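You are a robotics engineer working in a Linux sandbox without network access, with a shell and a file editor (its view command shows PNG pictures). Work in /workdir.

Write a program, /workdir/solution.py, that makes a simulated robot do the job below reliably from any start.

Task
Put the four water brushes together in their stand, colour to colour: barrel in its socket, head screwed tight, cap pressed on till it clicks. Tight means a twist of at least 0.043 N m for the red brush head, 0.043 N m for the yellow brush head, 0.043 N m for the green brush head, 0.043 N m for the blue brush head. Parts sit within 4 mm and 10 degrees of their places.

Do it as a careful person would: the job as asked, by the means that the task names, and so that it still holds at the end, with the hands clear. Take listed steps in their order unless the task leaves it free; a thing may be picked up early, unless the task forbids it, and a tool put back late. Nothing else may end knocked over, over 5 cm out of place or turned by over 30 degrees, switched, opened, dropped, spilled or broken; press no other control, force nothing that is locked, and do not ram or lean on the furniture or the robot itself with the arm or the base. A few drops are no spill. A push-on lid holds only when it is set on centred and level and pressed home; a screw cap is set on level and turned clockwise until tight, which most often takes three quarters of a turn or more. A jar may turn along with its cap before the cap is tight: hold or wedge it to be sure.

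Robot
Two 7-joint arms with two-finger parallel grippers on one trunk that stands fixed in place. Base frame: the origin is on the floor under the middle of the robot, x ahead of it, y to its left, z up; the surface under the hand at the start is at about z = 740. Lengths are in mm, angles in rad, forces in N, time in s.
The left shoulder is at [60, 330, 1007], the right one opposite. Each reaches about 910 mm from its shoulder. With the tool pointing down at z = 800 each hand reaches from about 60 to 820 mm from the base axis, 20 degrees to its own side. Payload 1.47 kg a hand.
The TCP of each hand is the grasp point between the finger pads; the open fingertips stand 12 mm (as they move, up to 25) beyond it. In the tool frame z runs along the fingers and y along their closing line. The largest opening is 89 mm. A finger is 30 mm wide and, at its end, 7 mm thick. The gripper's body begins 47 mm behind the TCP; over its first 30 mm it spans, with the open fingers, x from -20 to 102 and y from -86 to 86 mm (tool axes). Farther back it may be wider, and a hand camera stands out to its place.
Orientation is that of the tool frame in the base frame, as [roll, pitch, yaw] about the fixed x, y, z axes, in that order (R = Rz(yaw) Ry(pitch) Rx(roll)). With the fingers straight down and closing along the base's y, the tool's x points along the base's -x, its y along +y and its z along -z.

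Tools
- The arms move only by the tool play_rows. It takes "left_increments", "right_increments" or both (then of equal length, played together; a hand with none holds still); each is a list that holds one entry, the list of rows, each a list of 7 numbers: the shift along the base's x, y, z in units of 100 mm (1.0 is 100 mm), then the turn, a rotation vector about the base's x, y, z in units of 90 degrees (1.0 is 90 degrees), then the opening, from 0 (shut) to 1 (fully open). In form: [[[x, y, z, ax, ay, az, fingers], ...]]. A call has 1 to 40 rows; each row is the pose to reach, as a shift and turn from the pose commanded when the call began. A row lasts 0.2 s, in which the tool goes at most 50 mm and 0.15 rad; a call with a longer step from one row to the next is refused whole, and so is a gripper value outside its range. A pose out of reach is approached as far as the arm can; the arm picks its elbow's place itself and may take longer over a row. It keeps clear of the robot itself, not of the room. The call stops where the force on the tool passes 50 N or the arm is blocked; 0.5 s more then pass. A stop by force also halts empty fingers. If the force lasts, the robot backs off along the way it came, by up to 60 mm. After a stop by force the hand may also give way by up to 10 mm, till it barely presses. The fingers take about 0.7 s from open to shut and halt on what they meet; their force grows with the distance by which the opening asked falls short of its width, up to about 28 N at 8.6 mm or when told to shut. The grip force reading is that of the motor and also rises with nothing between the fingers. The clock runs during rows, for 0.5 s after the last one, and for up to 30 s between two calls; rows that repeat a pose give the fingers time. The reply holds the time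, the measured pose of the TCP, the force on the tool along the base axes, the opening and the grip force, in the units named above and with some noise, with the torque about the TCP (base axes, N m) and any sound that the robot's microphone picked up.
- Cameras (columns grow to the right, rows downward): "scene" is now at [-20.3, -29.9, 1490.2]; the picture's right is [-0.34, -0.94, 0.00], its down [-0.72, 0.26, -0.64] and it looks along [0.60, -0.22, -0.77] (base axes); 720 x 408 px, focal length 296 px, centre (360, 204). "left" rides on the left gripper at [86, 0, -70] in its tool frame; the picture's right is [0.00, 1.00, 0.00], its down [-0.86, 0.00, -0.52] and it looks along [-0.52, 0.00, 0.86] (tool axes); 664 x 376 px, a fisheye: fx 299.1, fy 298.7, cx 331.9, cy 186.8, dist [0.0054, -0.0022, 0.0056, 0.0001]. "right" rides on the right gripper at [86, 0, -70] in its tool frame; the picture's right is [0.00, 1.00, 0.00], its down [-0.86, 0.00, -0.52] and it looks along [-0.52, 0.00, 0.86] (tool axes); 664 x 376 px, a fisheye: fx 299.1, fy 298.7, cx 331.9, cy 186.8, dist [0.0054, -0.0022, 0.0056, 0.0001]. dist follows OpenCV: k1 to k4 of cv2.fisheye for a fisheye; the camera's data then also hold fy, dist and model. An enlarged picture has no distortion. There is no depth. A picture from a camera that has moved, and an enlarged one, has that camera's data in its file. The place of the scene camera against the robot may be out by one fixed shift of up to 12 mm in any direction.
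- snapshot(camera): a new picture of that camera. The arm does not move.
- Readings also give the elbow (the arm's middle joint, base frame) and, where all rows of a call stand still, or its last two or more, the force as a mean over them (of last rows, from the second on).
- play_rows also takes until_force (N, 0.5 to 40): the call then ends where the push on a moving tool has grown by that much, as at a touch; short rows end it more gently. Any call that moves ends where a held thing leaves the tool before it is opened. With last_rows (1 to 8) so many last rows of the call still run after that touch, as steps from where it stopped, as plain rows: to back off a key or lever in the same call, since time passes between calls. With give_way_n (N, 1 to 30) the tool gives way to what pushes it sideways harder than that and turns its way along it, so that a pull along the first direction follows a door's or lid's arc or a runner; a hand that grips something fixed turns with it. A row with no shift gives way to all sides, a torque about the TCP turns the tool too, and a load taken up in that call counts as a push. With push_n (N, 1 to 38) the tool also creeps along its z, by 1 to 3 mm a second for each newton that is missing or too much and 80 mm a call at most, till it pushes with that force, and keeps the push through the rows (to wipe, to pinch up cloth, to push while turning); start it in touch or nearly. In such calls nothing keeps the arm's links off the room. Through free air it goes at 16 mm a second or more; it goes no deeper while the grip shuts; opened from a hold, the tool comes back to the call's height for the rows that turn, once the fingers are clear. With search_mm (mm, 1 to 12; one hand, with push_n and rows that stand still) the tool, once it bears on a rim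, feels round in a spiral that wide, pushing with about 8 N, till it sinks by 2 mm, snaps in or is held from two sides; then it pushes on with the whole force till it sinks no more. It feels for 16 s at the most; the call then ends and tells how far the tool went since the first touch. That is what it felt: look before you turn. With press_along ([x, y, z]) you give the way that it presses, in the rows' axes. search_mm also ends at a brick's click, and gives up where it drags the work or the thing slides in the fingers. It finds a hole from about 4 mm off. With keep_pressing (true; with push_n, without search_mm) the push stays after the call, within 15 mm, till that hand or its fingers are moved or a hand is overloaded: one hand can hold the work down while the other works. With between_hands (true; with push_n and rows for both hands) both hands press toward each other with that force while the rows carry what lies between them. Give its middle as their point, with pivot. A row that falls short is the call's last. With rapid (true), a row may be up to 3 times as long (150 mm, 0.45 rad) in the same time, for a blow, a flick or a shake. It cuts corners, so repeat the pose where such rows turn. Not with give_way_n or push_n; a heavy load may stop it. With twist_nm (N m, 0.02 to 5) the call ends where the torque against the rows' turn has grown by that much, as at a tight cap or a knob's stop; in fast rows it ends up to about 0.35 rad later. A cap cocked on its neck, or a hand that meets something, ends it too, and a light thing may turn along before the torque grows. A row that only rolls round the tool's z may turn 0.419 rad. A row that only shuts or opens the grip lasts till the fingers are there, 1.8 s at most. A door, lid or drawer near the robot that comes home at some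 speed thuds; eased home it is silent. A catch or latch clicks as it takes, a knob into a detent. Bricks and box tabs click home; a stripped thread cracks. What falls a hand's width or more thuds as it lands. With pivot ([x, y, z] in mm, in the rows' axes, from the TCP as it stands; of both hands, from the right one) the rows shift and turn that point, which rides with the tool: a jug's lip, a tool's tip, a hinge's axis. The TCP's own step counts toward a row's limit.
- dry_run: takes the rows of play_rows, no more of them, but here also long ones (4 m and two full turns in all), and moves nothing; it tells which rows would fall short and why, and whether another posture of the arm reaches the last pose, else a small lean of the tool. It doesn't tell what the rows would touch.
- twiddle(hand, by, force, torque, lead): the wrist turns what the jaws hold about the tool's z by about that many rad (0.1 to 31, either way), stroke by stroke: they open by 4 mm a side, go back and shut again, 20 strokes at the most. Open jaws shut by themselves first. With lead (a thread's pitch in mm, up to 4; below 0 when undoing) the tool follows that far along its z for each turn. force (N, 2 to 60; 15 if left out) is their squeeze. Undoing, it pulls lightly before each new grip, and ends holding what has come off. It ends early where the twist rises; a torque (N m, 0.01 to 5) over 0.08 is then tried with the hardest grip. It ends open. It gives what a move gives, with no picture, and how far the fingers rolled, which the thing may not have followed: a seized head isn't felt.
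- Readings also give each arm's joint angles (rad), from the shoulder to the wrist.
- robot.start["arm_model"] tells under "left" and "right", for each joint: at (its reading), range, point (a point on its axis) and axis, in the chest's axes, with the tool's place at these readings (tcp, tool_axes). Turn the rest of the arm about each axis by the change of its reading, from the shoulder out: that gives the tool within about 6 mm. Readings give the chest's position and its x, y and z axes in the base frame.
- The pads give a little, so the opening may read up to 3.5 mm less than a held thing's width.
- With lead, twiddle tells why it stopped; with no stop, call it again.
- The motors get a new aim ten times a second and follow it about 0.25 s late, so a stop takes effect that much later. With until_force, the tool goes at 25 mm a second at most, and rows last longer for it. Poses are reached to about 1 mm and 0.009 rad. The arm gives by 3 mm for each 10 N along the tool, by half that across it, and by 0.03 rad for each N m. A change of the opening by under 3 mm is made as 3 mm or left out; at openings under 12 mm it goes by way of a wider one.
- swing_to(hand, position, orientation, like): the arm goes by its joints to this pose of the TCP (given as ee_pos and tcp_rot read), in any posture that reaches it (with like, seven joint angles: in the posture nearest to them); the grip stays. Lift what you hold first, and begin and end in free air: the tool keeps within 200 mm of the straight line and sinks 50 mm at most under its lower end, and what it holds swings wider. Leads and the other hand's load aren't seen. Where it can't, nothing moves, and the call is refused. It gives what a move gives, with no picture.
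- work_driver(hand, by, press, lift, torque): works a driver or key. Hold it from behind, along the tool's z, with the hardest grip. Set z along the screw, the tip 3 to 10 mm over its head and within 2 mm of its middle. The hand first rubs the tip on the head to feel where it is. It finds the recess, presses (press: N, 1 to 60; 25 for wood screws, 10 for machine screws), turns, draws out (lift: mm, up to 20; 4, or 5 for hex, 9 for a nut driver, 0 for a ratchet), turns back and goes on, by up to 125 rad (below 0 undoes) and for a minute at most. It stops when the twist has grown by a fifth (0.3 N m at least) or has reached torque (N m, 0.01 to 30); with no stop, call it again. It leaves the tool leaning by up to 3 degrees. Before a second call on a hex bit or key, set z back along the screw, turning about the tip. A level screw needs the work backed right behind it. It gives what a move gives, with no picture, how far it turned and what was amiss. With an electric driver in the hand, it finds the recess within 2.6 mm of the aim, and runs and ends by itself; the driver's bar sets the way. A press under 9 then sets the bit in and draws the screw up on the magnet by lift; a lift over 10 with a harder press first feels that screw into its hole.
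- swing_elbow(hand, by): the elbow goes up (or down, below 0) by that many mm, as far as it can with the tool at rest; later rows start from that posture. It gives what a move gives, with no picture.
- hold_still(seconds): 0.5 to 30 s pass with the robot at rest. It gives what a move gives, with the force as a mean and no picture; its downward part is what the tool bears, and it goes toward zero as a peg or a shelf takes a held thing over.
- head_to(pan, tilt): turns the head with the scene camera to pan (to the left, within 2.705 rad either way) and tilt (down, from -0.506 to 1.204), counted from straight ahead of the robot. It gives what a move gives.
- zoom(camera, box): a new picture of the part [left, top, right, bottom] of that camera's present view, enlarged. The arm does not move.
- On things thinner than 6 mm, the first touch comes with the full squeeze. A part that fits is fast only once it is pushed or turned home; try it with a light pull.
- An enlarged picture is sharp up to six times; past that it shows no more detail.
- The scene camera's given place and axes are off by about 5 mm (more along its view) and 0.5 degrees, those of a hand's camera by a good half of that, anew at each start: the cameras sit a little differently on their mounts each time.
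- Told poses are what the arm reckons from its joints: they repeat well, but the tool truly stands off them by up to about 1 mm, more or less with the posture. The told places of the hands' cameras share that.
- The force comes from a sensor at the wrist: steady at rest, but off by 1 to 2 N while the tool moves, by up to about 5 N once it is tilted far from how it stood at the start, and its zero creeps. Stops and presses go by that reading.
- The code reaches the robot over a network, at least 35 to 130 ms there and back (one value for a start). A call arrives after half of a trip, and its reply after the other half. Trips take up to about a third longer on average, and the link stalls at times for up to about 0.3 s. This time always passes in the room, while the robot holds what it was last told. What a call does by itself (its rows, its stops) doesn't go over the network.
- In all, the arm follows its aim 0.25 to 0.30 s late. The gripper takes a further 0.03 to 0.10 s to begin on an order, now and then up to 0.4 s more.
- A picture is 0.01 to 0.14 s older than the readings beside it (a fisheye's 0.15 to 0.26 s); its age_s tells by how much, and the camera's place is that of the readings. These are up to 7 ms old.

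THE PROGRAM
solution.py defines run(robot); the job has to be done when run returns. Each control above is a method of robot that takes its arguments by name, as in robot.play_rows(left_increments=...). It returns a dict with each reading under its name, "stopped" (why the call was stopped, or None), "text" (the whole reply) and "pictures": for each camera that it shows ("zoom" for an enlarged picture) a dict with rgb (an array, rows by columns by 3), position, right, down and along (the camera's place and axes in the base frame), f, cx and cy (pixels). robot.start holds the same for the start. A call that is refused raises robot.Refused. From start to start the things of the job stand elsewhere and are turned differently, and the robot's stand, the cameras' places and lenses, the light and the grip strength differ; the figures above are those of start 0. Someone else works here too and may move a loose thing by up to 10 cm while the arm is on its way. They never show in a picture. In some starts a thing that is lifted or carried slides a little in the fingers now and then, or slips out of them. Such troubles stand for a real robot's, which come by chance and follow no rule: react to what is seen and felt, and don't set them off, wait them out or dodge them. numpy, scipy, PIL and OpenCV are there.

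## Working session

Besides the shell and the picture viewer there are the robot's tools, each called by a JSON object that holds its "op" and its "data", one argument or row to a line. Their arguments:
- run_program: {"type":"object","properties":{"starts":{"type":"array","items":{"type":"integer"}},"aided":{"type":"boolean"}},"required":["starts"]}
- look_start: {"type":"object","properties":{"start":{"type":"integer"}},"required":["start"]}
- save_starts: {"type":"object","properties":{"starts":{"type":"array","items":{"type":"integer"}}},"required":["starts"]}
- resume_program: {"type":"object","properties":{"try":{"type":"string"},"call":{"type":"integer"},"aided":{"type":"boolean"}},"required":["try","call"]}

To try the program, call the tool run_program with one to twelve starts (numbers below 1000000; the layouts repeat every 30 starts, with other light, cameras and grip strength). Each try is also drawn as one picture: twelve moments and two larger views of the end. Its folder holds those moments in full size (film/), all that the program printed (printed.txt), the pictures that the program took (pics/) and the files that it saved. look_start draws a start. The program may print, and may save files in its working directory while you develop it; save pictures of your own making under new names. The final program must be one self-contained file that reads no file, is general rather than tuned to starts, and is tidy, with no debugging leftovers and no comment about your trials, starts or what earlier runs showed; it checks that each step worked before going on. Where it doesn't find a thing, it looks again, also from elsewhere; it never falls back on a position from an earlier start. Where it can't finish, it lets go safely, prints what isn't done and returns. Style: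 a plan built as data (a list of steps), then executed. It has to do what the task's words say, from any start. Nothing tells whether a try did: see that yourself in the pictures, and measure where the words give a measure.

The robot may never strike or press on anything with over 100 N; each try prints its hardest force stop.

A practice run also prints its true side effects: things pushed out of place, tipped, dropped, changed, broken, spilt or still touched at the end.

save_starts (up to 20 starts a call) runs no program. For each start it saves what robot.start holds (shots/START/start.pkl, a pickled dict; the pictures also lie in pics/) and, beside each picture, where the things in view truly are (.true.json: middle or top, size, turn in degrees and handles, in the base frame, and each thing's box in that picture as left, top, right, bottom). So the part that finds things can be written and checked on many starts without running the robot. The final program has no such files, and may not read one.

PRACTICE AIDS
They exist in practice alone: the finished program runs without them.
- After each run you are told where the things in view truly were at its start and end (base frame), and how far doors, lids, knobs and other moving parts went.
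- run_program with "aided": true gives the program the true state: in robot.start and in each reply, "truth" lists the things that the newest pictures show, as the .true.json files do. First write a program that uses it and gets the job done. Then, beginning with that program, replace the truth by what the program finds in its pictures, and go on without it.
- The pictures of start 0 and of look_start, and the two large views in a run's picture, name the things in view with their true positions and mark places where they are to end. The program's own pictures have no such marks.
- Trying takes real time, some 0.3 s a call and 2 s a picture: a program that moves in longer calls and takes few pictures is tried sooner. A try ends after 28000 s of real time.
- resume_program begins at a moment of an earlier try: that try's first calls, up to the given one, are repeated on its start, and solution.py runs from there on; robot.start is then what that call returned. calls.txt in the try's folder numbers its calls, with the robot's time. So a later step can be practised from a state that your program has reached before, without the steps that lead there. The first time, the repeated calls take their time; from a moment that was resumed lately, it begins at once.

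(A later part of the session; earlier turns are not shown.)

```bash
cd /workdir; cat src/e_arm.py src/f_plan.py
```

```text
# -------------------------------------------------------------------- motion

# Bounds on the TCP's x, y, z and on the elbow's x while an arm travels.
EMPTY_RANGE = (60, -900, 0, -120), (1000, 600, 1400, 500)
LOADED_RANGE = (230, -900, 0, -120), (1000, 350, 1100, 500)


class Arm:
    """One arm with its gripper and camera; its moves are checked against the bench."""

    def __init__(self, robot, side, bench, gains):
        self.robot, self.side, self.bench, self.gains = robot, side, bench, gains
        self.other = None
        self.load = self.source = None  # the part held, and the pose that it was taken from
        self.grip = self.first_grip = None  # its pose in the tool frame as last measured, and as it was taken
        self.offset, self.calibrated = np.zeros(3), False  # how far the camera sits from its told place
        self.clicks = 0
        self.random = np.random.default_rng(0)
        self.read(robot.start)
        self.aim, self.opening = self.tool, self.width

    def read(self, reply):
        def reading(name):
            return np.array(reply[f"{self.side}_{name}"])
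        self.q = reading("joint angles") * SIGNS[self.side]
        self.tool = pose(reading("ee_pos"), Rotation.from_euler("xyz", reading("tcp_rot")).as_matrix())
        self.width = min(float(reading("gripper_width")), FULL_OPENING)

    def call(self, control, **arguments):
        reply = getattr(self.robot, control)(**arguments)
        self.read(reply)
        self.clicks += "snap" in (reply.get("heard") or "")
        if self.load and (self.width < 7 or "left the tool" in (reply["stopped"] or "")):
            part, self.load, self.aim = self.load, None, self.tool
            raise Trouble(f"the {part} slipped out of the fingers")
        return reply

    # The camera

    def view(self, picture, past_hand):
        face, tip = self.width / 2, fingertip(self.width)
        screens = [block(self.tool, [0, side * (face + out), tip - back], half, 1.2) for side in (1, -1)
                   for out, back, half in ((5, 20, [15.5, 4.5, 20]), (26, 57, [18, 28, 25]))]
        screens += self.load.blocks(self.tool @ self.grip) if self.load and past_hand else []
        return View(picture, self.gains, self.offset, screens)

    def snapshot(self):
        return self.view(self.robot.snapshot(camera=self.side)["pictures"][self.side], True)

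    def zoom(self, point, size, past_hand=True):
        """An enlarged picture that is `size` across at a point."""
        lens, camera = self.robot.start["pictures"][self.side], self.tool @ CAMERA
        local = (point - camera[:3, 3]) @ camera[:3, :3]
        middle = np.array([lens["cx"], lens["cy"]]) + lens["f"] * angle_between(local, UP) * unit(local[:2])
        half = np.clip(lens["f"] * size / 2 / norm(local), 40, 186)
        middle = np.clip(middle, half, np.array(lens["rgb"].shape[1::-1]) - half)
        box = [int(edge) for edge in (*(middle - half), *(middle + half))]
        return self.view(self.robot.zoom(camera=self.side, box=box)["pictures"]["zoom"], past_hand)

    def look(self, poses, point, size):
        """Enlarged pictures of a point from each of some tool poses."""
        views = []
        for target in poses:
            self.move(target)
            views.append(self.zoom(point, size))
        return views

    def calibrate(self):
        """Learn the camera's true place from how it sees the open fingers."""
        if self.calibrated or self.width < 80:
            return
        view = self.zoom(apply(self.tool, 5 * UP), 135)
        view.screens = []
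        found = fit(finger_pieces(self.width), self.tool, [view], (4, 4, 4, 0.002, 0.002, 0.002), doubt=0.01)
        if found.agreement > 0.3:
            self.offset = self.offset + (self.tool[:3, 3] - found.pose[:3, 3]) @ view.axes
            self.calibrated = found.agreement > 0.45

    # What is in the way

    def balls(self):
        hand = hand_balls(self.width)
        return np.concatenate([hand, self.load.balls(self.grip)]) if self.load else hand

    def obstacles(self):
        return self.bench.blocks() + self.other.as_blocks(self.other.q)

    def as_blocks(self, q):
        middles, radii = arm_balls(self.side, q[None], np.array([(0, 0, -10, 65), (0, 0, -85, 125)]))
        return [Block(pose(middle), np.zeros(3), radius + 15) for middle, radius in zip(middles[0], radii)]

    def strain(self, q, blocks):
        """A cost for each posture: it rises near obstacles and joint limits, and is inf at them."""
        cost = np.full(len(q), np.inf)
        able = np.flatnonzero(joint_room(q) > 0.16)
        if len(able):
            room = clearance(*arm_balls(self.side, q[able]), blocks).min(1)
            tight = np.maximum(0, 0.55 - joint_room(q[able]))
            bent_back = ramp(q[able, 5], 0.4, 0)
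            cost[able] = np.where(room > 0, np.maximum(0, 1 - room / 30) ** 2 * 4 + tight ** 2 * 20 + bent_back, np.inf)
        return cost

    def reach(self, poses, blocks, q=None):
        """Postures for the first pose from which the tool can go straight through the others, and their costs."""
        first = q = postures(self.side, poses[0]) if q is None else q
        cost = self.strain(q, blocks)
        for target in poses[1:]:
            able = np.isfinite(cost)
            if not able.any():
                break
            first, before = first[able], q[able]
            q = follow(self.side, before, target)
            cost = np.maximum(cost[able], self.strain(q, blocks)) + np.nan_to_num(norm(q - before)) ** 2 / 2
        able = np.isfinite(cost)
        return first[able], cost[able]

    def route(self, goal, blocks, tries):
        """Postures joined by free joint lines from here to the goal, grown as two random trees; or None."""
        balls, ends = self.balls(), np.array([self.q, goal])

        def room(q):
            return clearance(*arm_balls(self.side, q, balls), blocks)

        def whereabouts(q):
            """The TCP's place and the elbow's x."""
            _, origins, tool = links(self.side, q)
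            return np.column_stack([tool[:, :3, 3], origins[1][:, 0]])

        low, high = LOADED_RANGE if self.load else EMPTY_RANGE
        low, high = np.minimum(low, whereabouts(ends).min(0) - 15), np.maximum(high, whereabouts(ends).max(0) + 20)
        least = np.minimum(room(ends).min(0) - 2, 14)

        def free(start, end):
            line = joint_line(start, end)
            places = whereabouts(line)
            return (np.all((low < places) & (places < high))
                    and np.all(room(line[::6]) > least) and np.all(room(line) > least))

        if free(self.q, goal):
            return [goal]
        trees = [[self.q]], [[goal]]
        for attempt in range(tries):
            wish = self.q + (goal - self.q) * self.random.uniform(-0.1, 1.1)
            wish += self.random.normal(0, 0.25 + attempt / tries, 7)
            grown, facing = trees[attempt % 2], trees[1 - attempt % 2]
            branch = min(grown, key=lambda path: norm((path[-1] - wish) * LEVERS))
            wish = branch[-1] + (wish - branch[-1]) * min(1, 0.8 / norm(wish - branch[-1]))
            if joint_room(wish) < 0.16 or not free(branch[-1], wish):
                continue
            grown.append(branch + [wish])
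            for partner in sorted(facing, key=lambda path: norm((path[-1] - wish) * LEVERS))[:2]:
                if free(wish, partner[-1]):
                    path = (grown[-1] + partner[::-1])[::-1 if attempt % 2 else 1]
                    short, at = [], 0
                    while at < len(path) - 1:
                        at = next(i for i in range(len(path) - 1, at, -1) if i == at + 1 or free(path[at], path[i]))
                        short.append(path[at])
                    return short
        return None

    # Moves

    def swing(self, goal):
        """Go along the joint line to a posture, in pieces that the robot takes as they are; tells if it got there."""
        longest = np.inf
        for _ in range(40):
            line = joint_line(self.q, goal)
            tcp = tool_pose(self.side, line)[:, :3, 3]
            end = min(len(line) - 1, longest)
            while end > 1 and (np.abs(line[end] - self.q).max() > 1.9
                               or norm(tcp[:end + 1] - np.linspace(tcp[0], tcp[end], end + 1)).max() > 130
                               or tcp[:end + 1, 2].min() < min(tcp[0, 2], tcp[end, 2]) - 30):
                end = max(1, int(end * 0.7))
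            target = tool_pose(self.side, line[end])
            try:
                reply = self.call("swing_to", hand=self.side, position=target[:3, 3].tolist(),
                                  orientation=roll_pitch_yaw(target), like=(line[end] * SIGNS[self.side]).tolist())
            except self.robot.Refused:
                longest = end // 2
                if longest < 3:
                    return False
                continue
            self.aim = self.tool if reply["stopped"] else target
            if reply["stopped"]:
                raise Trouble(f"the {self.side} arm was stopped on its way")
            if np.abs(self.q - line[end]).max() > 0.5:
                return False
            if end == len(line) - 1:
                return True
        return False

    def travel(self, goals, costs=0.0):
        """Go to one of several postures, preferring near and easy ones."""
        blocks = self.obstacles()
        choice = []
        for q in goals[np.argsort(costs + norm((goals - self.q) * LEVERS) / 700)]:
            if len(choice) < 6 and all(norm(q - taken) > 0.45 for taken in choice):
                choice.append(q)
        for goal, tries in [(q, 0) for q in choice[:2]] + [(q, count) for count in (80, 500) for q in choice]:
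            path = self.route(goal, blocks, tries)
            if path and all(self.swing(q) for q in path):
                return
        raise Trouble(f"no free way for the {self.side} arm")

    def glide(self, target, step=20.0, rest=1, **options):
        """Move the tool in a straight line; returns the robot's reply."""
        shift, spin = target[:3, 3] - self.aim[:3, 3], turn_between(self.aim, target)
        count = int(np.clip(np.ceil(max(norm(shift) / step, norm(spin) / 0.12)), 1, 40 - rest))
        rows = [[*map(float, np.r_[shift / 100, spin / (np.pi / 2)] * min(1, row / count)),
                 float(min(1, self.opening / FULL_OPENING))] for row in range(1, count + rest + 1)]
        reply = self.call("play_rows", **{f"{self.side}_increments": [rows]}, **options)
        if "out of reach" in reply["text"]:
            target = self.tool
        elif reply["stopped"]:
            share = np.clip((self.tool - self.aim)[:3, 3] @ shift / (shift @ shift + 1e-6), 0, 1)
            target = pose(self.aim[:3, 3] + shift * share, turn(spin * share) @ self.aim[:3, :3])
        self.aim = target
        return reply

    def move(self, target, within=2.5, point=(0, 0, 0)):
        """Glide through free air, and take out what the readings show to be left over at a point of the tool."""
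        for _ in range(3):
            stopped = self.glide(target)["stopped"]
            error = apply(target, point) - apply(self.tool, point)
            if stopped or norm(error) < within:
                break
            self.aim = shifted(target, -error)
        else:
            self.aim = target
        if stopped or norm(error) > 5:
            raise Trouble(f"the {self.side} hand did not get where it was sent")

    def feel_to(self, target, force=4.0, step=4.0):
        """Move gently and stop at a touch; tells whether the way was free."""
        return not self.glide(target, step, until_force=force)["stopped"]

    def approach(self, poses):
        """Get to the first pose, in a posture from which the tool can glide on through the others."""
        blocks = self.obstacles()
        near = norm(poses[0][:3, 3] - self.tool[:3, 3]) < 160 and norm(turn_between(self.tool, poses[0])) < 0.8
        goals, costs = self.reach(poses, blocks)
        if (near and room_along([self.tool, poses[0]], self.balls(), blocks) > 5
                and np.any(self.reach([self.tool, *poses], blocks, self.q[None])[1] < costs.min(initial=9) + 1.5)):
            self.move(poses[0])
        else:
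            self.travel(goals, costs)

    def set_opening(self, opening):
        self.opening = opening
        self.glide(self.aim, rest=2)

    def park(self):
        if norm(self.tool[:3, 3] - tool_pose(self.side, REST)[:3, 3]) > 30:
            self.travel(np.array([[*REST[:6], roll] for roll in (-1.5, 0, 1.5)]))


# ------------------------------------------------------------------ planning

Hold = namedtuple("Hold", "cost risk way tool grip across margin")  # holds with like tool axes have the same `way`
Pick = namedtuple("Pick", "cost arm hold looks above for_mounting")
Mounting = namedtuple("Mounting", "cost angle entry looks above tool away back side")
PAD_CORNER = 3.4  # radius
MARGINS = {4.5: 0, 2: 1.5, 0.7: 4}  # room on each side of a part in the open fingers, and its cost


def opening_for(hold):
    return hold.across + 3 + 2 * hold.margin


def pad_hold(width, lean, along, depth):
    """The tool's pose in a part's frame with a corner of the pads just past its axis; the stretch that they cover."""
    sine, cosine, past = np.sin(np.radians(lean)), np.cos(np.radians(lean)), depth - PAD_CORNER
    axes = frame(Y * cosine - UP * sine, -Y * sine - UP * cosine)
    tool = pose(along * UP + past * Y - axes @ [PAD_CORNER - 15, 0, fingertip(width) - PAD_CORNER], axes)
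    low = along - min((PAD_CORNER + past * cosine) / (sine + 1e-6), PAD_CORNER + (30 - 2 * PAD_CORNER) * cosine)
    return tool, low, along + (PAD_CORNER + past * sine) / cosine


def side_holds(part, place, for_mounting):
    """Ways to take a part by its sides.  Those for mounting leave its base free and in the camera's view."""
    round_part = part.kind != "barrel"
    rolls = range(-180, 180, 30) if abs(place[2, 2]) > 0.8 else [0, 14, -14] if round_part else [0]
    if for_mounting:
        ends, skews, leans, alongs = [np.eye(4)], [0], part.leans, part.handle
    else:
        ends, leans = [np.eye(4), pose(UP * part.length, about(1, np.pi))], (25, 0, 45)
        skews = [0, 25, -25, 45, -45] if round_part else [0, 12, -12]
        alongs = part.length * np.array([0.6, 0.8, 0.35, 1.0, 0.15]) + 2
    for (i, lean), (j, along), depth in itertools.product(enumerate(leans), enumerate(alongs), (6, 4.5, 3)):
        hold, *stretch = pad_hold(part.width, lean, along, depth)
        low, high = np.clip(stretch, 2, part.length - 2)
        if high - low < 6:
            continue
        for (k, end), roll, skew in itertools.product(enumerate(ends), rolls, skews):
            slant, middle = np.radians(skew), UP * (low + high) / 2
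            tool = spun(place, np.radians(roll)) @ end @ pose(middle, about(1, slant)) @ pose(-middle) @ hold
            across = part.width / np.cos(slant) + 26 * abs(np.tan(slant))
            cost, way = 0.3 * (i + j + k) + 4 * abs(tool[2, 1]), (lean, k, roll, skew, j * for_mounting)
            for margin, risk in MARGINS.items():
                risk += 0.3 * (6 - depth) ** 2 + abs(skew) / 9
                yield Hold(cost + risk, risk, way, tool, inv(end @ hold), across, margin)


def end_holds(part, place):
    """Ways to take a short part end to end, for when something stands along its side."""
    across = part.length + part.width / 2
    for lean, skew, along, depth in itertools.product((25, 45, 12), (90, -90), (1, -1.5, 4), (6, 4.5)):
        hold = pose(UP * part.length / 2, about(1, np.radians(skew))) @ pad_hold(part.length, lean, along, depth)[0]
        tool = place @ hold
        cost = 2.5 + 0.4 * (6 - depth) + 0.2 * abs(along - 1) + 4 * abs(tool[2, 1])
        for margin, risk in MARGINS.items():
            yield Hold(cost + risk, risk, (lean, skew), tool, inv(hold), across, margin)


def holds(part, place, for_mounting):
    found = list(side_holds(part, lying(place), for_mounting))
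    if part.kind == "cap" and not for_mounting:
        found += end_holds(part, lying(place))
    return [hold for hold in found if hold.tool[2, 2] < -0.4]


def aimed(tool, point):
    """The tool pitched about its TCP so that the camera looks at a point."""
    for _ in range(3):
        way = apply(inv(tool), point) - CAMERA[:3, 3]
        tool = tool @ pose(axes=about(1, np.arctan2(way[0], way[2]) - np.arctan2(*CAMERA[[0, 2], 2])))
    return tool


class Planner:
    """Chooses arms, holds and approaches that fit the bench."""

    def __init__(self, bench, arms):
        self.bench, self.arms = bench, arms
        self.random = np.random.default_rng(1)
        self.whim = 0.0  # spread of the chance costs that make a later attempt differ from a failed one

    def reach_cost(self, arm, poses, blocks):
        return arm.reach(poses, blocks + arm.other.as_blocks(REST))[1].min(initial=np.inf)

    def pick(self, part, for_mounting, place=None, extra=(), earlier=None):
        """The best way to take a part, or None; rather one like the `earlier` choice."""
        place = part.pose if place is None else place
        around = [*self.bench.blocks(part), *extra]
        middle = apply(place, UP * part.length / 2)
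        near = [one for one in around if distance(middle, [one], 260) < 260]

        def prior(hold):
            turning = 3 * norm(turn_between(earlier.hold.tool, hold.tool)) if earlier else 0
            return hold._replace(cost=hold.cost + turning + self.whim * self.random.random())

        best, tried = None, set()
        for hold in sorted(map(prior, holds(part, place, for_mounting)), key=lambda hold: hold.cost):
            if len(tried) > 40 or best and best.cost < hold.cost + 0.1 * len(tried):
                break
            if hold.way in tried or not self.hand_fits(hold, near + part.blocks(place), near):
                continue
            tried.add(hold.way)
            above = shifted(hold.tool, 70 * UP)
            views = list(self.looks(hold, middle, part.height, above, near + part.blocks(place)))
            for arm, (cost, looks) in itertools.product(self.arms, views):
                cost += hold.cost + self.reach_cost(arm, [*looks, above, hold.tool], around)
                cost += 2 * bool(earlier and earlier.arm is not arm)
                if for_mounting and cost < (best.cost if best else np.inf):
                    mounting = self.mounting(arm, part, hold.grip, enough=0.5)
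                    cost += mounting.cost if mounting else np.inf
                if cost < (best.cost if best else np.inf):
                    best = Pick(cost, arm, hold, looks, above, for_mounting)
        return best

    @staticmethod
    def hand_fits(hold, with_part, without_part):
        """Whether the open hand can come down to a hold and shut there, also if things are a little off."""
        hand = hand_balls(opening_for(hold))
        if room_along([hold.tool], hand, with_part) < 0.2:
            return False
        ring = [shifted(hold.tool, hold.margin * heading(angle)) for angle in np.arange(6) * np.pi / 3]
        shut = hand_balls(hold.across)
        return (room_along([*ring, hold.tool, shifted(hold.tool, 70 * UP)], hand, with_part) > 0.2
                and room_along([hold.tool], shut, without_part) > 0.2)

    @staticmethod
    def looks(hold, middle, size, above, blocks):
        """Pairs of poses from which to see a part, with their costs: best with the hand turned as it is to take it."""
        lean, hand = np.arctan2(hold.tool[2, 0], -hold.tool[2, 2]), hand_balls(opening_for(hold))
        for pitch in (0, 0.25 - lean) if lean > 0.35 else (0,):
            over = pose(middle, hold.tool[:3, :3] @ about(1, pitch))
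            slant = np.clip(lean + pitch, 0.25, 0.6 - size / 400)  # any more, and the fingers hide its near end
            for away, sides in itertools.product((200, 255), ((40, -40), (70, 5), (-70, -5))):
                eye = away * np.array([np.sin(slant), 0, -np.cos(slant)])
                pair = [over @ pose(eye + side * Y - CAMERA[:3, 3]) for side in sides]
                if room_along(pair, hand, blocks) > 10 and room_along([pair[1], above], hand, blocks) > 1:
                    yield abs(pitch), pair
                    break

    def way_to_seat(self, part, grip, angle, spare):
        """The poses that bring a held part onto its seat, turned by an angle; None if the hand has no room to spare."""
        bench, under = self.bench, self.bench.under(part)
        seat, blocks = spun(bench.seat(part), angle), bench.blocks(part)
        back, side, mouth = -seat[:3, 1], seat[:3, 0], apply(seat, UP * (part.mouth - part.seat))
        tool = shifted(seat, UP * (part.rest - part.seat)) @ inv(grip)
        above, away = shifted(tool, UP * (part.mouth - part.rest + 8)), shifted(tool, 38 * back + 8 * UP)
        sighting = shifted(above, 30 * back + 4 * UP if under else 60 * back + 35 * UP)
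        looks = [shifted(sighting, 26 * side), shifted(sighting, -26 * side)]
        entry = aimed(shifted(above, 60 * back + 85 * UP), mouth - 25 * UP * bool(under))
        shut, opened = hand_balls(part.width), hand_balls(part.width + 9)
        if (room_along([above, tool], shut, blocks) < spare - 2
                or room_along([tool, away, entry], opened, blocks) < spare - 2
                or room_along([entry, *looks, above], np.concatenate([shut, part.balls(grip)]), blocks) < spare):
            return None
        cost = max(0, 1 - room_along([entry, *looks, above, tool], opened[opened[:, 3] > 10], blocks) / 20) * 3
        if under:
            mate = mouth + np.array([across * side - down * UP for across in (-12, 0, 12) for down in (5, 20, 40)])
            screens = bench.part_blocks(*bench.brush(part))
            cost += 4 * sum(hidden(mate, (view @ CAMERA)[:3, 3], screens).mean() for view in (*looks, above))
        return Mounting(cost, angle, entry, looks, above, tool, away, back, side)

    def mounting(self, arm, part, grip, enough=0.0):
        """The best way for an arm to bring a held part onto its seat, or None."""
        seat, blocks = self.bench.seat(part), self.bench.blocks(part)
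        angles = np.radians(np.arange(0, 360, 15 if self.bench.under(part) else 180))
        outward, best = unit(seat[:3, 3] - SHOULDER[arm.side]), None
        for angle in sorted(angles, key=lambda angle: -spun(seat, angle)[:3, 1] @ outward):
            way = self.way_to_seat(part, grip, angle, 2.5)
            if way:
                cost = way.cost + self.whim * self.random.random()
                cost += self.reach_cost(arm, [way.entry, *way.looks, way.above, way.tool, way.away], blocks)
                if cost < (best.cost if best else np.inf):
                    best = way._replace(cost=cost)
            if best and best.cost <= enough:
                break
        return best

    def resting_places(self, arm, part):
        """Poses on bare table at which the arm can lay its load down, near ones first, with their costs."""
        bench, hand = self.bench, hand_balls(arm.width + 12)
        blocks = bench.blocks(part)
        spots = bench.bare[distance(bench.bare + 8 * UP, [one for one in blocks if one is not bench.table], 99) > 55]
        costs = norm(spots - [430, -60, TABLE]) + self.random.uniform(0, 100 * self.whim + 1e-3, len(spots))
        costs += 4 * (130 - distance(spots, bench.stand_blocks(), 130))
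        while np.any(np.isfinite(costs)):
            spot, options = spots[np.argmin(costs)], []
            costs[norm(spots - spot) < 70] = np.inf
            for angle in np.radians(np.arange(0, 360, 45)):
                place = lying(pose(spot + UP * part.width / 2, frame(heading(angle), UP))) @ pose(-UP * part.length / 2)
                place = bench.settled(part, place)
                path = [shifted(place @ inv(arm.first_grip), UP * height) for height in (80, 3)]
                if room_along(path, hand, blocks) > 0:
                    options.append((self.reach_cost(arm, path, blocks), place))
            options.sort(key=lambda option: option[0] + option[1][0, 2])  # best with its top toward the robot
            yield from (option for option in options[:2] if option[0] < 4)

    def resting_place(self, arm, part):
        """A place to lay the load down, if possible one from which it is easy to mount; at worst where it came from."""
        options = []
        for cost, place in itertools.islice(self.resting_places(arm, part), 8):
            pick = self.pick(part, True, place)
            options.append((cost + (pick.cost if pick else 20), place))
            if min(cost for cost, _ in options) < 2 + len(options) / 2:
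                break
        return min(options, key=lambda option: option[0], default=(0, arm.source))[1]

    def easiest(self, options, opening, without):
        """Of some paths of the tool with their costs, the one that an arm does best, and that arm; or None."""
        blocks, hand = self.bench.blocks(*without), hand_balls(opening)
        choice = [(cost + self.reach_cost(arm, path, blocks) + (norm((arm.tool - path[0])[:2, 3]) > 200)
                   + 0.2 * norm(turn_between(arm.tool, path[0])) + self.whim * self.random.random(), arm, path)
                  for cost, path in options if room_along(path, hand, blocks) > 1 for arm in self.arms]
        cost, arm, path = min(choice, key=lambda option: option[0], default=(np.inf, None, None))
        return (arm, path) if np.isfinite(cost) else None

    def nudge(self, part, berth):
        """An arm and its poses to roll a part away from what it lies against, under the shut fingertips; or None.

        Tall things count as nearer by `berth`, since the hand needs room beside them.
        """
        if part.kind == "barrel":  # too flat to roll
            return None
        middle, balls = part.middle(), part.balls(part.pose)
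        beside = [one for one in self.bench.blocks(part) if summit(one) > middle[2] - 3]
        grown = [one._replace(radius=one.radius + berth * (summit(one) > TABLE + 200)) for one in beside]

        def room(shift, blocks=grown):
            return clearance(balls[:, :3] + shift, balls[:, 3], blocks).min()

        rise = apply(part.pose, part.pieces[0].corners)[:, 2].max() - middle[2] + fingertip(0)
        lengthwise, options = np.arctan2(part.pose[1, 2], part.pose[0, 2]), []
        for angle in np.radians(np.arange(0, 360, 45)):
            way = heading(lengthwise + angle)
            gain = min(room(10 * way), room(20 * way)) - room(0)
            if room(0) > 14 or gain < 4 or room(20 * way, beside) < min(room(0, beside), 0):
                continue
            for ahead, facing, lean in itertools.product((0, 4, 8), (1, -1), (0, 0.25, 0.45, 0.6)):
                tilt = turn(np.cross(UP, way) * lean)
                low = pose(middle + tilt @ (rise * UP + ahead * way), tilt @ frame(-UP, facing * way))
                end = shifted(low, (26 - 2 * ahead) * unit(way + tilt @ way))
                cost = abs(np.cos(angle)) - gain / 3 + ahead / 5 + 3 * lean
                options.append((cost, [shifted(low, 90 * UP), low, end]))
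        return self.easiest(options, 0, [part])

    def overhead(self, point, opening, roll, without):
        """An arm and its poses, high and low, to work straight down on a point and roll there; or None."""
        options = []
        for angle in np.radians(np.arange(0, 360, 20)):
            low = pose(point, frame(-UP, heading(angle)))
            rolled = [spun(low, share * roll) for share in ((0.25, 0.5, 0.75, 1) if roll else ())]
            options.append((0, [pose([*point[:2], TABLE + 235], low[:3, :3]), low, *rolled]))
        return self.easiest(options, opening, without)
```

```bash
cd /workdir; cat src/g_job.py
```

```text
# ------------------------------------------------------------------- the job

ROUNDS, ATTEMPTS, PATIENCE = 3, 3, 30  # through the plan, at a step, and setbacks in all
TIGHT = 0.09  # N m: twice what is asked, to be sure of it
STROKE = 2.8
# Where to try a part's mate, in steps back and aside; the distance from the camera is the least certain.
GROPING = [(0, 0), (-1, 0), (1, 0), (-2, 0), (2, 0), (0.5, 1), (-0.5, -1), (-0.5, 1), (0.5, -1), (-3, 0), (3, 0),
           (-1.7, 1), (-1.7, -1), (1.7, 1), (1.7, -1), (-4, 0), (4, 0)]


def needed(thing, lack):
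    if thing is None:
        raise Trouble(lack)
    return thing


def awkward(part, pick):
    return pick.hold.risk + 2 * part.fumbles >= 4


def alike(pick, other):
    return pick.arm is other.arm and norm(turn_between(pick.hold.tool, other.hold.tool)) < 0.5


class Job:
    """The actions that the plan is made of.  Each raises Trouble unless it is seen or felt to have worked."""

    def __init__(self, robot):
        pictures = robot.start["pictures"]
        gains = {side: colour_gains(View(pictures[side])) for side in SHOULDER}
        self.bench = Bench(side_wall(View(pictures["right"], gains["right"])))
        self.arms = left, right = [Arm(robot, side, self.bench, gains[side]) for side in ("left", "right")]
        left.other, right.other = right, left
        self.planner = Planner(self.bench, self.arms)
        self.random = np.random.default_rng(2)
        self.surveys, self.mapped, self.setbacks = 0, False, Counter()

    def holder(self):
        return next((arm for arm in self.arms if arm.load), None)

    # Looking

    def survey(self):
        """Map the table from above; from other spots each time."""
        left, right = self.arms
        rows = self.bench.wall + np.array([150, 380, 600, 780])
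        tours = [(arm, [(450, first), (690, first), (690, second), (450, second)])
                 for arm, first, second in ((left, rows[2], rows[3]), (right, rows[1], rows[0]))]
        views = []
        for arm, spots in tours[::-1] if right.load else tours:
            arm.other.park()
            if not arm.load:
                arm.set_opening(FULL_OPENING)
            for spot in spots:
                eye = [*(spot + self.random.uniform(-40, 30, 2) * bool(self.surveys)), TABLE + 350]
                blocks = arm.obstacles()
                tools = [pose(eye, frame(-UP, heading(roll))) @ inv(CAMERA) for roll in np.radians([-90, -60, -120])]
                options = [arm.reach([tool], blocks) for tool in tools if room_along([tool], arm.balls(), blocks) > 12]
                if any(len(goals) for goals, _ in options):
                    arm.travel(*map(np.concatenate, zip(*options)))
                    arm.calibrate()
                    views.append(arm.snapshot())
        self.surveys += 1
        if len(views) < 2:
            raise Trouble("the cameras cannot be brought over the table")
        self.bench.map(views, [arm.load for arm in self.arms])
        self.mapped = True

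    def check_stand(self, views, doubt=0.7):
        bench = self.bench
        found = fit(bench.landmarks(), bench.stand, views, LEVEL, 6.0, doubt=doubt)
        if found.agreement < 0.35 or norm(found.pose[:3, 3] - bench.stand[:3, 3]) > 9:
            raise Trouble("the stand is not where it was")
        bench.move_stand(found.pose)

    def check_mounted(self, part, views, slack=(3, 3, 2, 0.02, 0.02, 0.02), doubt=0.25):
        """Measure a part in the stand."""
        bench, under = self.bench, self.bench.under(part)
        behind = [Piece(None, apply(inv(part.pose) @ under.pose, under.pieces[0].corners))] if under else []

        def measure(start):
            return fit(part.coloured + behind, start, views, slack, 4.0, bench.screens(*bench.brush(part)), doubt)

        found = measure(part.pose)
        if found.agreement < 0.5:
            found = best_fit([found] + [measure(shifted(part.pose, 4.5 * way)) for way in (X, Y, -X, -Y)])
        part.missed = found.agreement < 0.35
        if part.missed:
            raise Trouble(f"the {part} is not to be seen in its place")
        part.pose = found.pose

    def check_loose(self, part, views):
        """Measure a loose part and its neighbours from close by."""
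        bench, before = self.bench, part.middle()
        screens = bench.screens(part)
        found = part.fit(lying(part.pose), views, screens, 0.3)
        if found.agreement < 0.8:
            vote = Vote(views, [*(before[:2] - part.length / 2 - 22), TABLE + 2],
                        [*(before[:2] + part.length / 2 + 22), before[2] + 30], 2.5)
            found = best_fit([found, part.search(views, vote, screens) or found])
        if found.agreement < 0.5 or norm(apply(found.pose, UP * part.length / 2) - before) > 12:
            raise Trouble(f"the {part} is not where it was")
        part.pose = bench.settled(part, found.pose)
        for other in bench.loose():
            if other is not part and norm(other.middle() - before) < 70:
                found = other.fit(lying(other.pose), views, bench.screens(other))
                if found.agreement > 0.6 and found.seen > 0.5:
                    other.pose = bench.settled(other, found.pose)

    @staticmethod
    def check_grip(arm, view):
        """Measure how the held part sits in the fingers.  A barrel that slides swings about its upper end."""
        part = arm.load
        slack = (0.3, 0.4, 5, 0.08 if part.kind == "barrel" else 0.015, 0.02, 0.01)
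        reach = 3 + part.length / 16
        found = fit(part.coloured, arm.tool @ arm.grip, [view], slack, reach, doubt=0.03, pivot=UP * part.length)
        if found.agreement < 0.2:
            raise Trouble(f"the {part} has shifted in the fingers")
        arm.grip = inv(arm.tool) @ found.pose

    # Handling

    def choose_pick(self, part, detour, earlier=None):
        """A pick for mounting, unless another one and the detour by the bare table cost less; or None."""
        direct = self.planner.pick(part, True, earlier=earlier) if detour else None
        if direct and direct.cost < detour:
            return direct
        plain = self.planner.pick(part, False, earlier=earlier)
        return direct if direct and not (plain and plain.cost + detour < direct.cost) else plain

    def nudge(self, part):
        """Roll a head or cap a little away from what it lies against; tells whether there was a way to do so."""
        for measured in False, True:
            found = self.planner.nudge(part, 0) or self.planner.nudge(part, 55)
            if not found:
                return False
            arm, (high, low, end) = found
            arm.other.park()
            arm.set_opening(0)
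            arm.approach([high, low, end])
            if not measured:
                looks = [shifted(high, -25 * high[:3, 1]), shifted(high, 25 * high[:3, 1] + (end - low)[:3, 3])]
                self.check_loose(part, arm.look(looks, part.middle(), part.length + 80))
        arm.move(shifted(low, 9 * UP), 0.6)
        if arm.feel_to(shifted(low, -6 * UP), 2.0, 1.0) or arm.tool[2, 3] > low[2, 3] + 4:
            raise Trouble(f"the fingertips did not come down on the {part}")
        way = (end - low)[:3, 3]
        arm.glide(shifted(arm.aim, way), 1.5, push_n=3)
        part.pose = self.bench.settled(part, shifted(part.pose, way * [0.5, 0.5, 0]))
        arm.aim = arm.tool
        arm.glide(shifted(arm.aim, 90 * UP), 6)
        return True

    def lay_aside(self, part):
        """Take away a loose part that lies close to this one; tells whether there was one that is easy to take."""
        balls = part.balls(part.pose)
        gaps = {other: clearance(balls[:, :3], balls[:, 3], other.blocks(other.pose)).min()
                for other in self.bench.loose() if other is not part}
        for other in sorted(gaps, key=gaps.get):
            pick = gaps[other] < 22 and self.planner.pick(other, False)
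            if pick and not awkward(other, pick):
                self.lay_down(self.take(other, helps=0).arm)
                return True
        return False

    def sight(self, part, detour, helps):
        """Choose a pick and measure the part from there, till the choice stays the same; free it first if need be."""
        earlier = None
        for turns_left in range(helps + 2, -1, -1):
            pick = self.choose_pick(part, detour, earlier)
            hemmed_in = not pick or awkward(part, pick)
            if hemmed_in and helps and turns_left > 1 and (self.lay_aside(part) or self.nudge(part)):
                earlier, helps, part.fumbles = None, helps - 1, 0
                continue
            arm = needed(pick, f"there is no room to take the {part}").arm
            if earlier and (not turns_left or alike(earlier, pick)):
                return pick
            arm.other.park()
            arm.set_opening(opening_for(pick.hold))
            arm.approach([*pick.looks, pick.above, pick.hold.tool])
            self.check_loose(part, arm.look(pick.looks, part.middle(), part.height + 75))
            earlier = pick

    def take(self, part, detour=0.0, helps=3):
        """Look closely at a loose part and pick it up."""
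        needed(part.pose, f"the {part} was not found")
        pick = self.sight(part, detour, helps)
        arm, hold = pick.arm, pick.hold
        arm.other.park()
        arm.set_opening(opening_for(hold))
        arm.approach([pick.above, hold.tool])
        arm.move(shifted(hold.tool, 28 * UP), 0.6)
        part.fumbles += 1
        if not arm.feel_to(hold.tool) and arm.tool[2, 3] > hold.tool[2, 3] + 1.5:
            raise Trouble(f"the fingers met something above the {part}")
        height = arm.tool[2, 3] - hold.tool[2, 3]
        arm.set_opening(0)
        if not part.width - 4.5 < arm.width < hold.across + 2.5:
            arm.set_opening(opening_for(hold))
            raise Trouble(f"the fingers missed the {part}")
        arm.grip = arm.first_grip = pose(-height * hold.tool[2, :3]) @ hold.grip
        arm.load, arm.source, part.pose, part.fumbles = part, part.pose, None, 0
        arm.glide(shifted(arm.aim, 70 * UP), 8)
        return pick

    def lay_down(self, arm):
        part = arm.load
        place = self.planner.resting_place(arm, part)
        tool = place @ inv(arm.first_grip)
        arm.other.park()
        arm.approach([shifted(tool, 80 * UP), tool])
        if arm.feel_to(shifted(tool, 6 * UP)):
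            arm.feel_to(shifted(tool, -0.5 * UP), 2.5, 1.0)
        elif arm.tool[2, 3] > tool[2, 3] + 30:
            raise Trouble("the table is not bare there")
        arm.load, part.pose = None, place
        arm.set_opening(arm.width + 12)
        arm.move(shifted(tool, 80 * UP))

    def empty_hands(self):
        if self.holder():
            self.lay_down(self.holder())

    def make_room(self):
        """Move the heads and caps that the brushes would shut in away from the stand."""
        bench = self.bench
        brushes = [one for part in bench.parts.values() for one in part.blocks(bench.seat(part))]
        self.empty_hands()
        for part in bench.loose():
            near = distance(part.middle(), bench.stand_blocks(), 150) < 150
            if near and not self.planner.pick(part, False, extra=brushes):
                self.lay_down(self.take(part).arm)

    def mount(self, part):
        """Bring a part onto its seat, by way of the bare table if it can't be held right where it lies."""
        self.empty_hands()
        for detour in 3.5, 8, 99:
            pick = self.take(part, detour)
            way = pick.for_mounting and self.planner.mounting(pick.arm, part, pick.arm.grip)
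            if way:
                return self.set_on(pick.arm, part, way)
            self.lay_down(pick.arm)
        raise Trouble(f"the {part} cannot be brought to the stand")

    def set_on(self, arm, part, way):
        """Sight the held part and its mate from both sides and from close by, join them, let go and look again."""
        bench, under = self.bench, self.bench.under(part)
        arm.other.park()
        arm.approach([way.entry, *way.looks, way.above, way.tool, way.away])
        self.check_stand([arm.snapshot()])
        mouth = apply(bench.seat(part), UP * (part.mouth - part.seat))
        size = part.length + 75
        views = arm.look(way.looks, mouth - 22 * UP * bool(under), size)
        self.check_grip(arm, arm.zoom(apply(arm.tool @ arm.grip, UP * part.length / 2), size, past_hand=False))
        for doubt in [0.25, 0.25], [0.3, 0.3, 0.03]:
            if len(doubt) > len(views):
                arm.move(way.above)
                views.append(arm.zoom(mouth, size, past_hand=False))
                self.check_grip(arm, views[-1])
                views[-1].screens += part.blocks(arm.tool @ arm.grip)
            if under:
                self.check_mounted(under, views, doubt=doubt)
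            else:
                self.check_stand(views, doubt)
            way = self.planner.way_to_seat(part, arm.grip, way.angle, 0)
            needed(way, f"the {part} sits badly in the fingers")
        clicks = arm.clicks
        self.insert(arm, part, way)
        inserted = arm.aim
        arm.load, part.pose, part.mounted = None, shifted(bench.seat(part), UP * (part.rest - part.seat)), True
        arm.set_opening(part.width + 9)
        arm.move(way.away)
        part.clicked = arm.clicks > clicks
        view = arm.zoom(apply(part.pose, UP * (part.height - 30)), 90)
        self.check_mounted(part, [view], (1.5, 1.5, 3, 0.03, 0.03, 0.02))
        if not under and part.pose[2, 3] > TABLE + part.rest + 3.5:  # stuck, or standing on its neck: take it again
            arm.move(inserted, 0.8)
            arm.set_opening(0)
            arm.load, part.pose, part.mounted = part, None, False
            raise Trouble(f"the {part} does not sit down in its socket")
        arm.move(way.entry)

    @staticmethod
    def insert(arm, part, way):
        """Lower a held part into or over its mate; where it meets the rim, lift it and try a little further on."""
        travel, base = part.mouth - part.rest, arm.grip[:3, 3]
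        step, pace = (1.5, 0.7) if travel < 5 else (3.0, 2.0)
        brink = shifted(way.tool, travel * UP)
        if travel < 5:  # too short a way in to be told from the pictures, so feel for the rim's height first
            beside = shifted(brink, 4.5 * way.side)
            arm.move(shifted(beside, 5 * UP), 0.8, base)
            if arm.feel_to(shifted(beside, -6 * UP), 3.0, pace):
                raise Trouble(f"there is nothing under the {part}")
            brink[2, 3] = arm.tool[2, 3]
            arm.move(shifted(beside, 5 * UP))
        for back, side in GROPING:
            high = shifted(brink, step * (back * way.back + side * way.side) + 2.2 * UP)
            low = shifted(high, -UP * (travel + (3.2 if travel < 5 else 1.8)))
            arm.move(high, 0.5, base)
            if not arm.feel_to(low, 3.0, pace) and 0.6 < brink[2, 3] - arm.tool[2, 3] < travel - 0.8:
                arm.feel_to(shifted(low, -4 * UP * (travel < 5)), 6.0, pace)
            if brink[2, 3] - arm.tool[2, 3] > part.mouth - part.caught:
                return
            arm.move(high)
        raise Trouble(f"the {part} would not go on")

    def hover(self, part, height, opening, roll=0.0):
        """Bring a hand over a mounted part and measure it from there; returns the arm and the pose to work at."""
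        self.empty_hands()
        point = np.array([*part.middle()[:2], TABLE + height])
        found = self.planner.overhead(point, opening + 4, roll, self.bench.brush(part))
        arm, path = needed(found, f"no hand reaches the {part} from above")
        arm.other.park()
        arm.set_opening(opening)
        arm.approach(path)
        self.check_stand([arm.snapshot()])
        self.check_mounted(part, [arm.zoom(part.middle(), 85)], (3, 3, 0.5, 0.02, 0.02, 0.01))
        return arm, pose([*part.middle()[:2], TABLE + height], path[1][:3, :3])

    def screw(self, head):
        """Turn a head from above, stroke by stroke, until the twist shows that it is tight."""
        arm, tool = self.hover(head, head.seat + 30, 30, STROKE)
        arm.move(shifted(tool, 50 * UP), 0.6)
        if not arm.feel_to(tool):
            raise Trouble(f"the fingers met something above the {head}")
        turned = 0.0
        while turned < 36 and not head.fast:
            arm.move(tool, 0.7)
            reply = arm.call("twiddle", hand=arm.side, by=STROKE, torque=TIGHT, lead=1.4)
            arm.aim, arm.opening = arm.tool, max(arm.width, head.width + 8)
            turned += reply["fingers rolled"]
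            head.fast = "twist" in (reply["stopped"] or "")
            if reply["stopped"] and not head.fast:
                break
        arm.move(shifted(arm.aim, 80 * UP))
        if not head.fast:
            raise Trouble(f"the {head} did not come tight")
        head.pose = shifted(head.pose, UP * (TABLE + head.seat - head.pose[2, 3]))

    def press(self, cap):
        """Push a cap home with the shut fingers until it clicks."""
        home = cap.seat + cap.height + fingertip(0)
        arm, tool = self.hover(cap, home, 0)
        arm.move(shifted(tool, 14 * UP), 1.0)
        for force in 13, 19, 26:
            clicks = arm.clicks
            arm.feel_to(shifted(tool, -0.8 * force * UP), force, 1.5)
            arm.move(shifted(tool, 8 * UP))
            cap.fast = cap.clicked or arm.clicks > clicks
            if cap.fast:
                break
        arm.move(shifted(tool, 50 * UP))
        if not cap.fast:
            raise Trouble(f"the {cap} did not click")
        cap.pose = shifted(cap.pose, UP * (TABLE + cap.seat - cap.pose[2, 3]))

    def draw_back(self):
        self.empty_hands()
        for arm in self.arms:
            arm.park()

    # Carrying on after trouble

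    def back_off(self):
        """Lift any hand that is down among the things, and lay down what it holds if there is a place for it."""
        for arm in self.arms:
            if arm.tool[2, 3] < TABLE + 200:
                arm.glide(shifted(arm.aim, UP * min(90, TABLE + 220 - arm.tool[2, 3])), 10)
        try:
            self.empty_hands()
        except Trouble as trouble:
            print(f"while laying down: {trouble}")

    def attempt(self, step):
        """Do a step if it is due, with a fresh look at the table after each setback."""
        for _ in range(ATTEMPTS):
            if step.part and sum(self.setbacks.values()) > PATIENCE:
                return
            self.planner.whim = 0.7 * self.setbacks[step.name]
            try:
                if not self.mapped:
                    self.back_off()
                    self.survey()
                if not step.part:
                    step.action(self)
                elif reached(step.needs) and not reached(step.gives):
                    step.action(self, step.part)
                return
            except Exception as trouble:  # a refused call or a useless picture is a setback like any other
                print(f"{step.name}: {trouble}")
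                self.setbacks[step.name] += 1
                self.mapped = False


Step = namedtuple("Step", "name action part needs gives", defaults=[None] * 3)  # the last two are (part, state)


def reached(goal):
    return goal is None or getattr(*goal)


def make_plan(parts):
    plan = [Step("make room round the stand", Job.make_room)]
    for colour in COLOURS:
        barrel = parts[colour, "barrel"]
        plan += [Step(f"stand the {barrel}", Job.mount, barrel, None, (barrel, "mounted"))]
    for colour in COLOURS:
        barrel, head = parts[colour, "barrel"], parts[colour, "head"]
        plan += [Step(f"set on the {head}", Job.mount, head, (barrel, "mounted"), (head, "mounted")),
                 Step(f"screw the {head} tight", Job.screw, head, (head, "mounted"), (head, "fast"))]
    for colour in COLOURS:
        head, cap = parts[colour, "head"], parts[colour, "cap"]
        plan += [Step(f"set on the {cap}", Job.mount, cap, (head, "fast"), (cap, "mounted")),
                 Step(f"press the {cap} home", Job.press, cap, (cap, "mounted"), (cap, "fast"))]
    return plan + [Step("draw the hands back", Job.draw_back)]


def run(robot):
    job = Job(robot)
    plan = make_plan(job.bench.parts)
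    for _ in range(ROUNDS):
        for step in plan:
            job.attempt(step)
        left = [step.name for step in plan if not reached(step.gives)]
        if not left:
            break
    print("Not done: " + "; ".join(left) if left else "All four brushes are assembled.")
```

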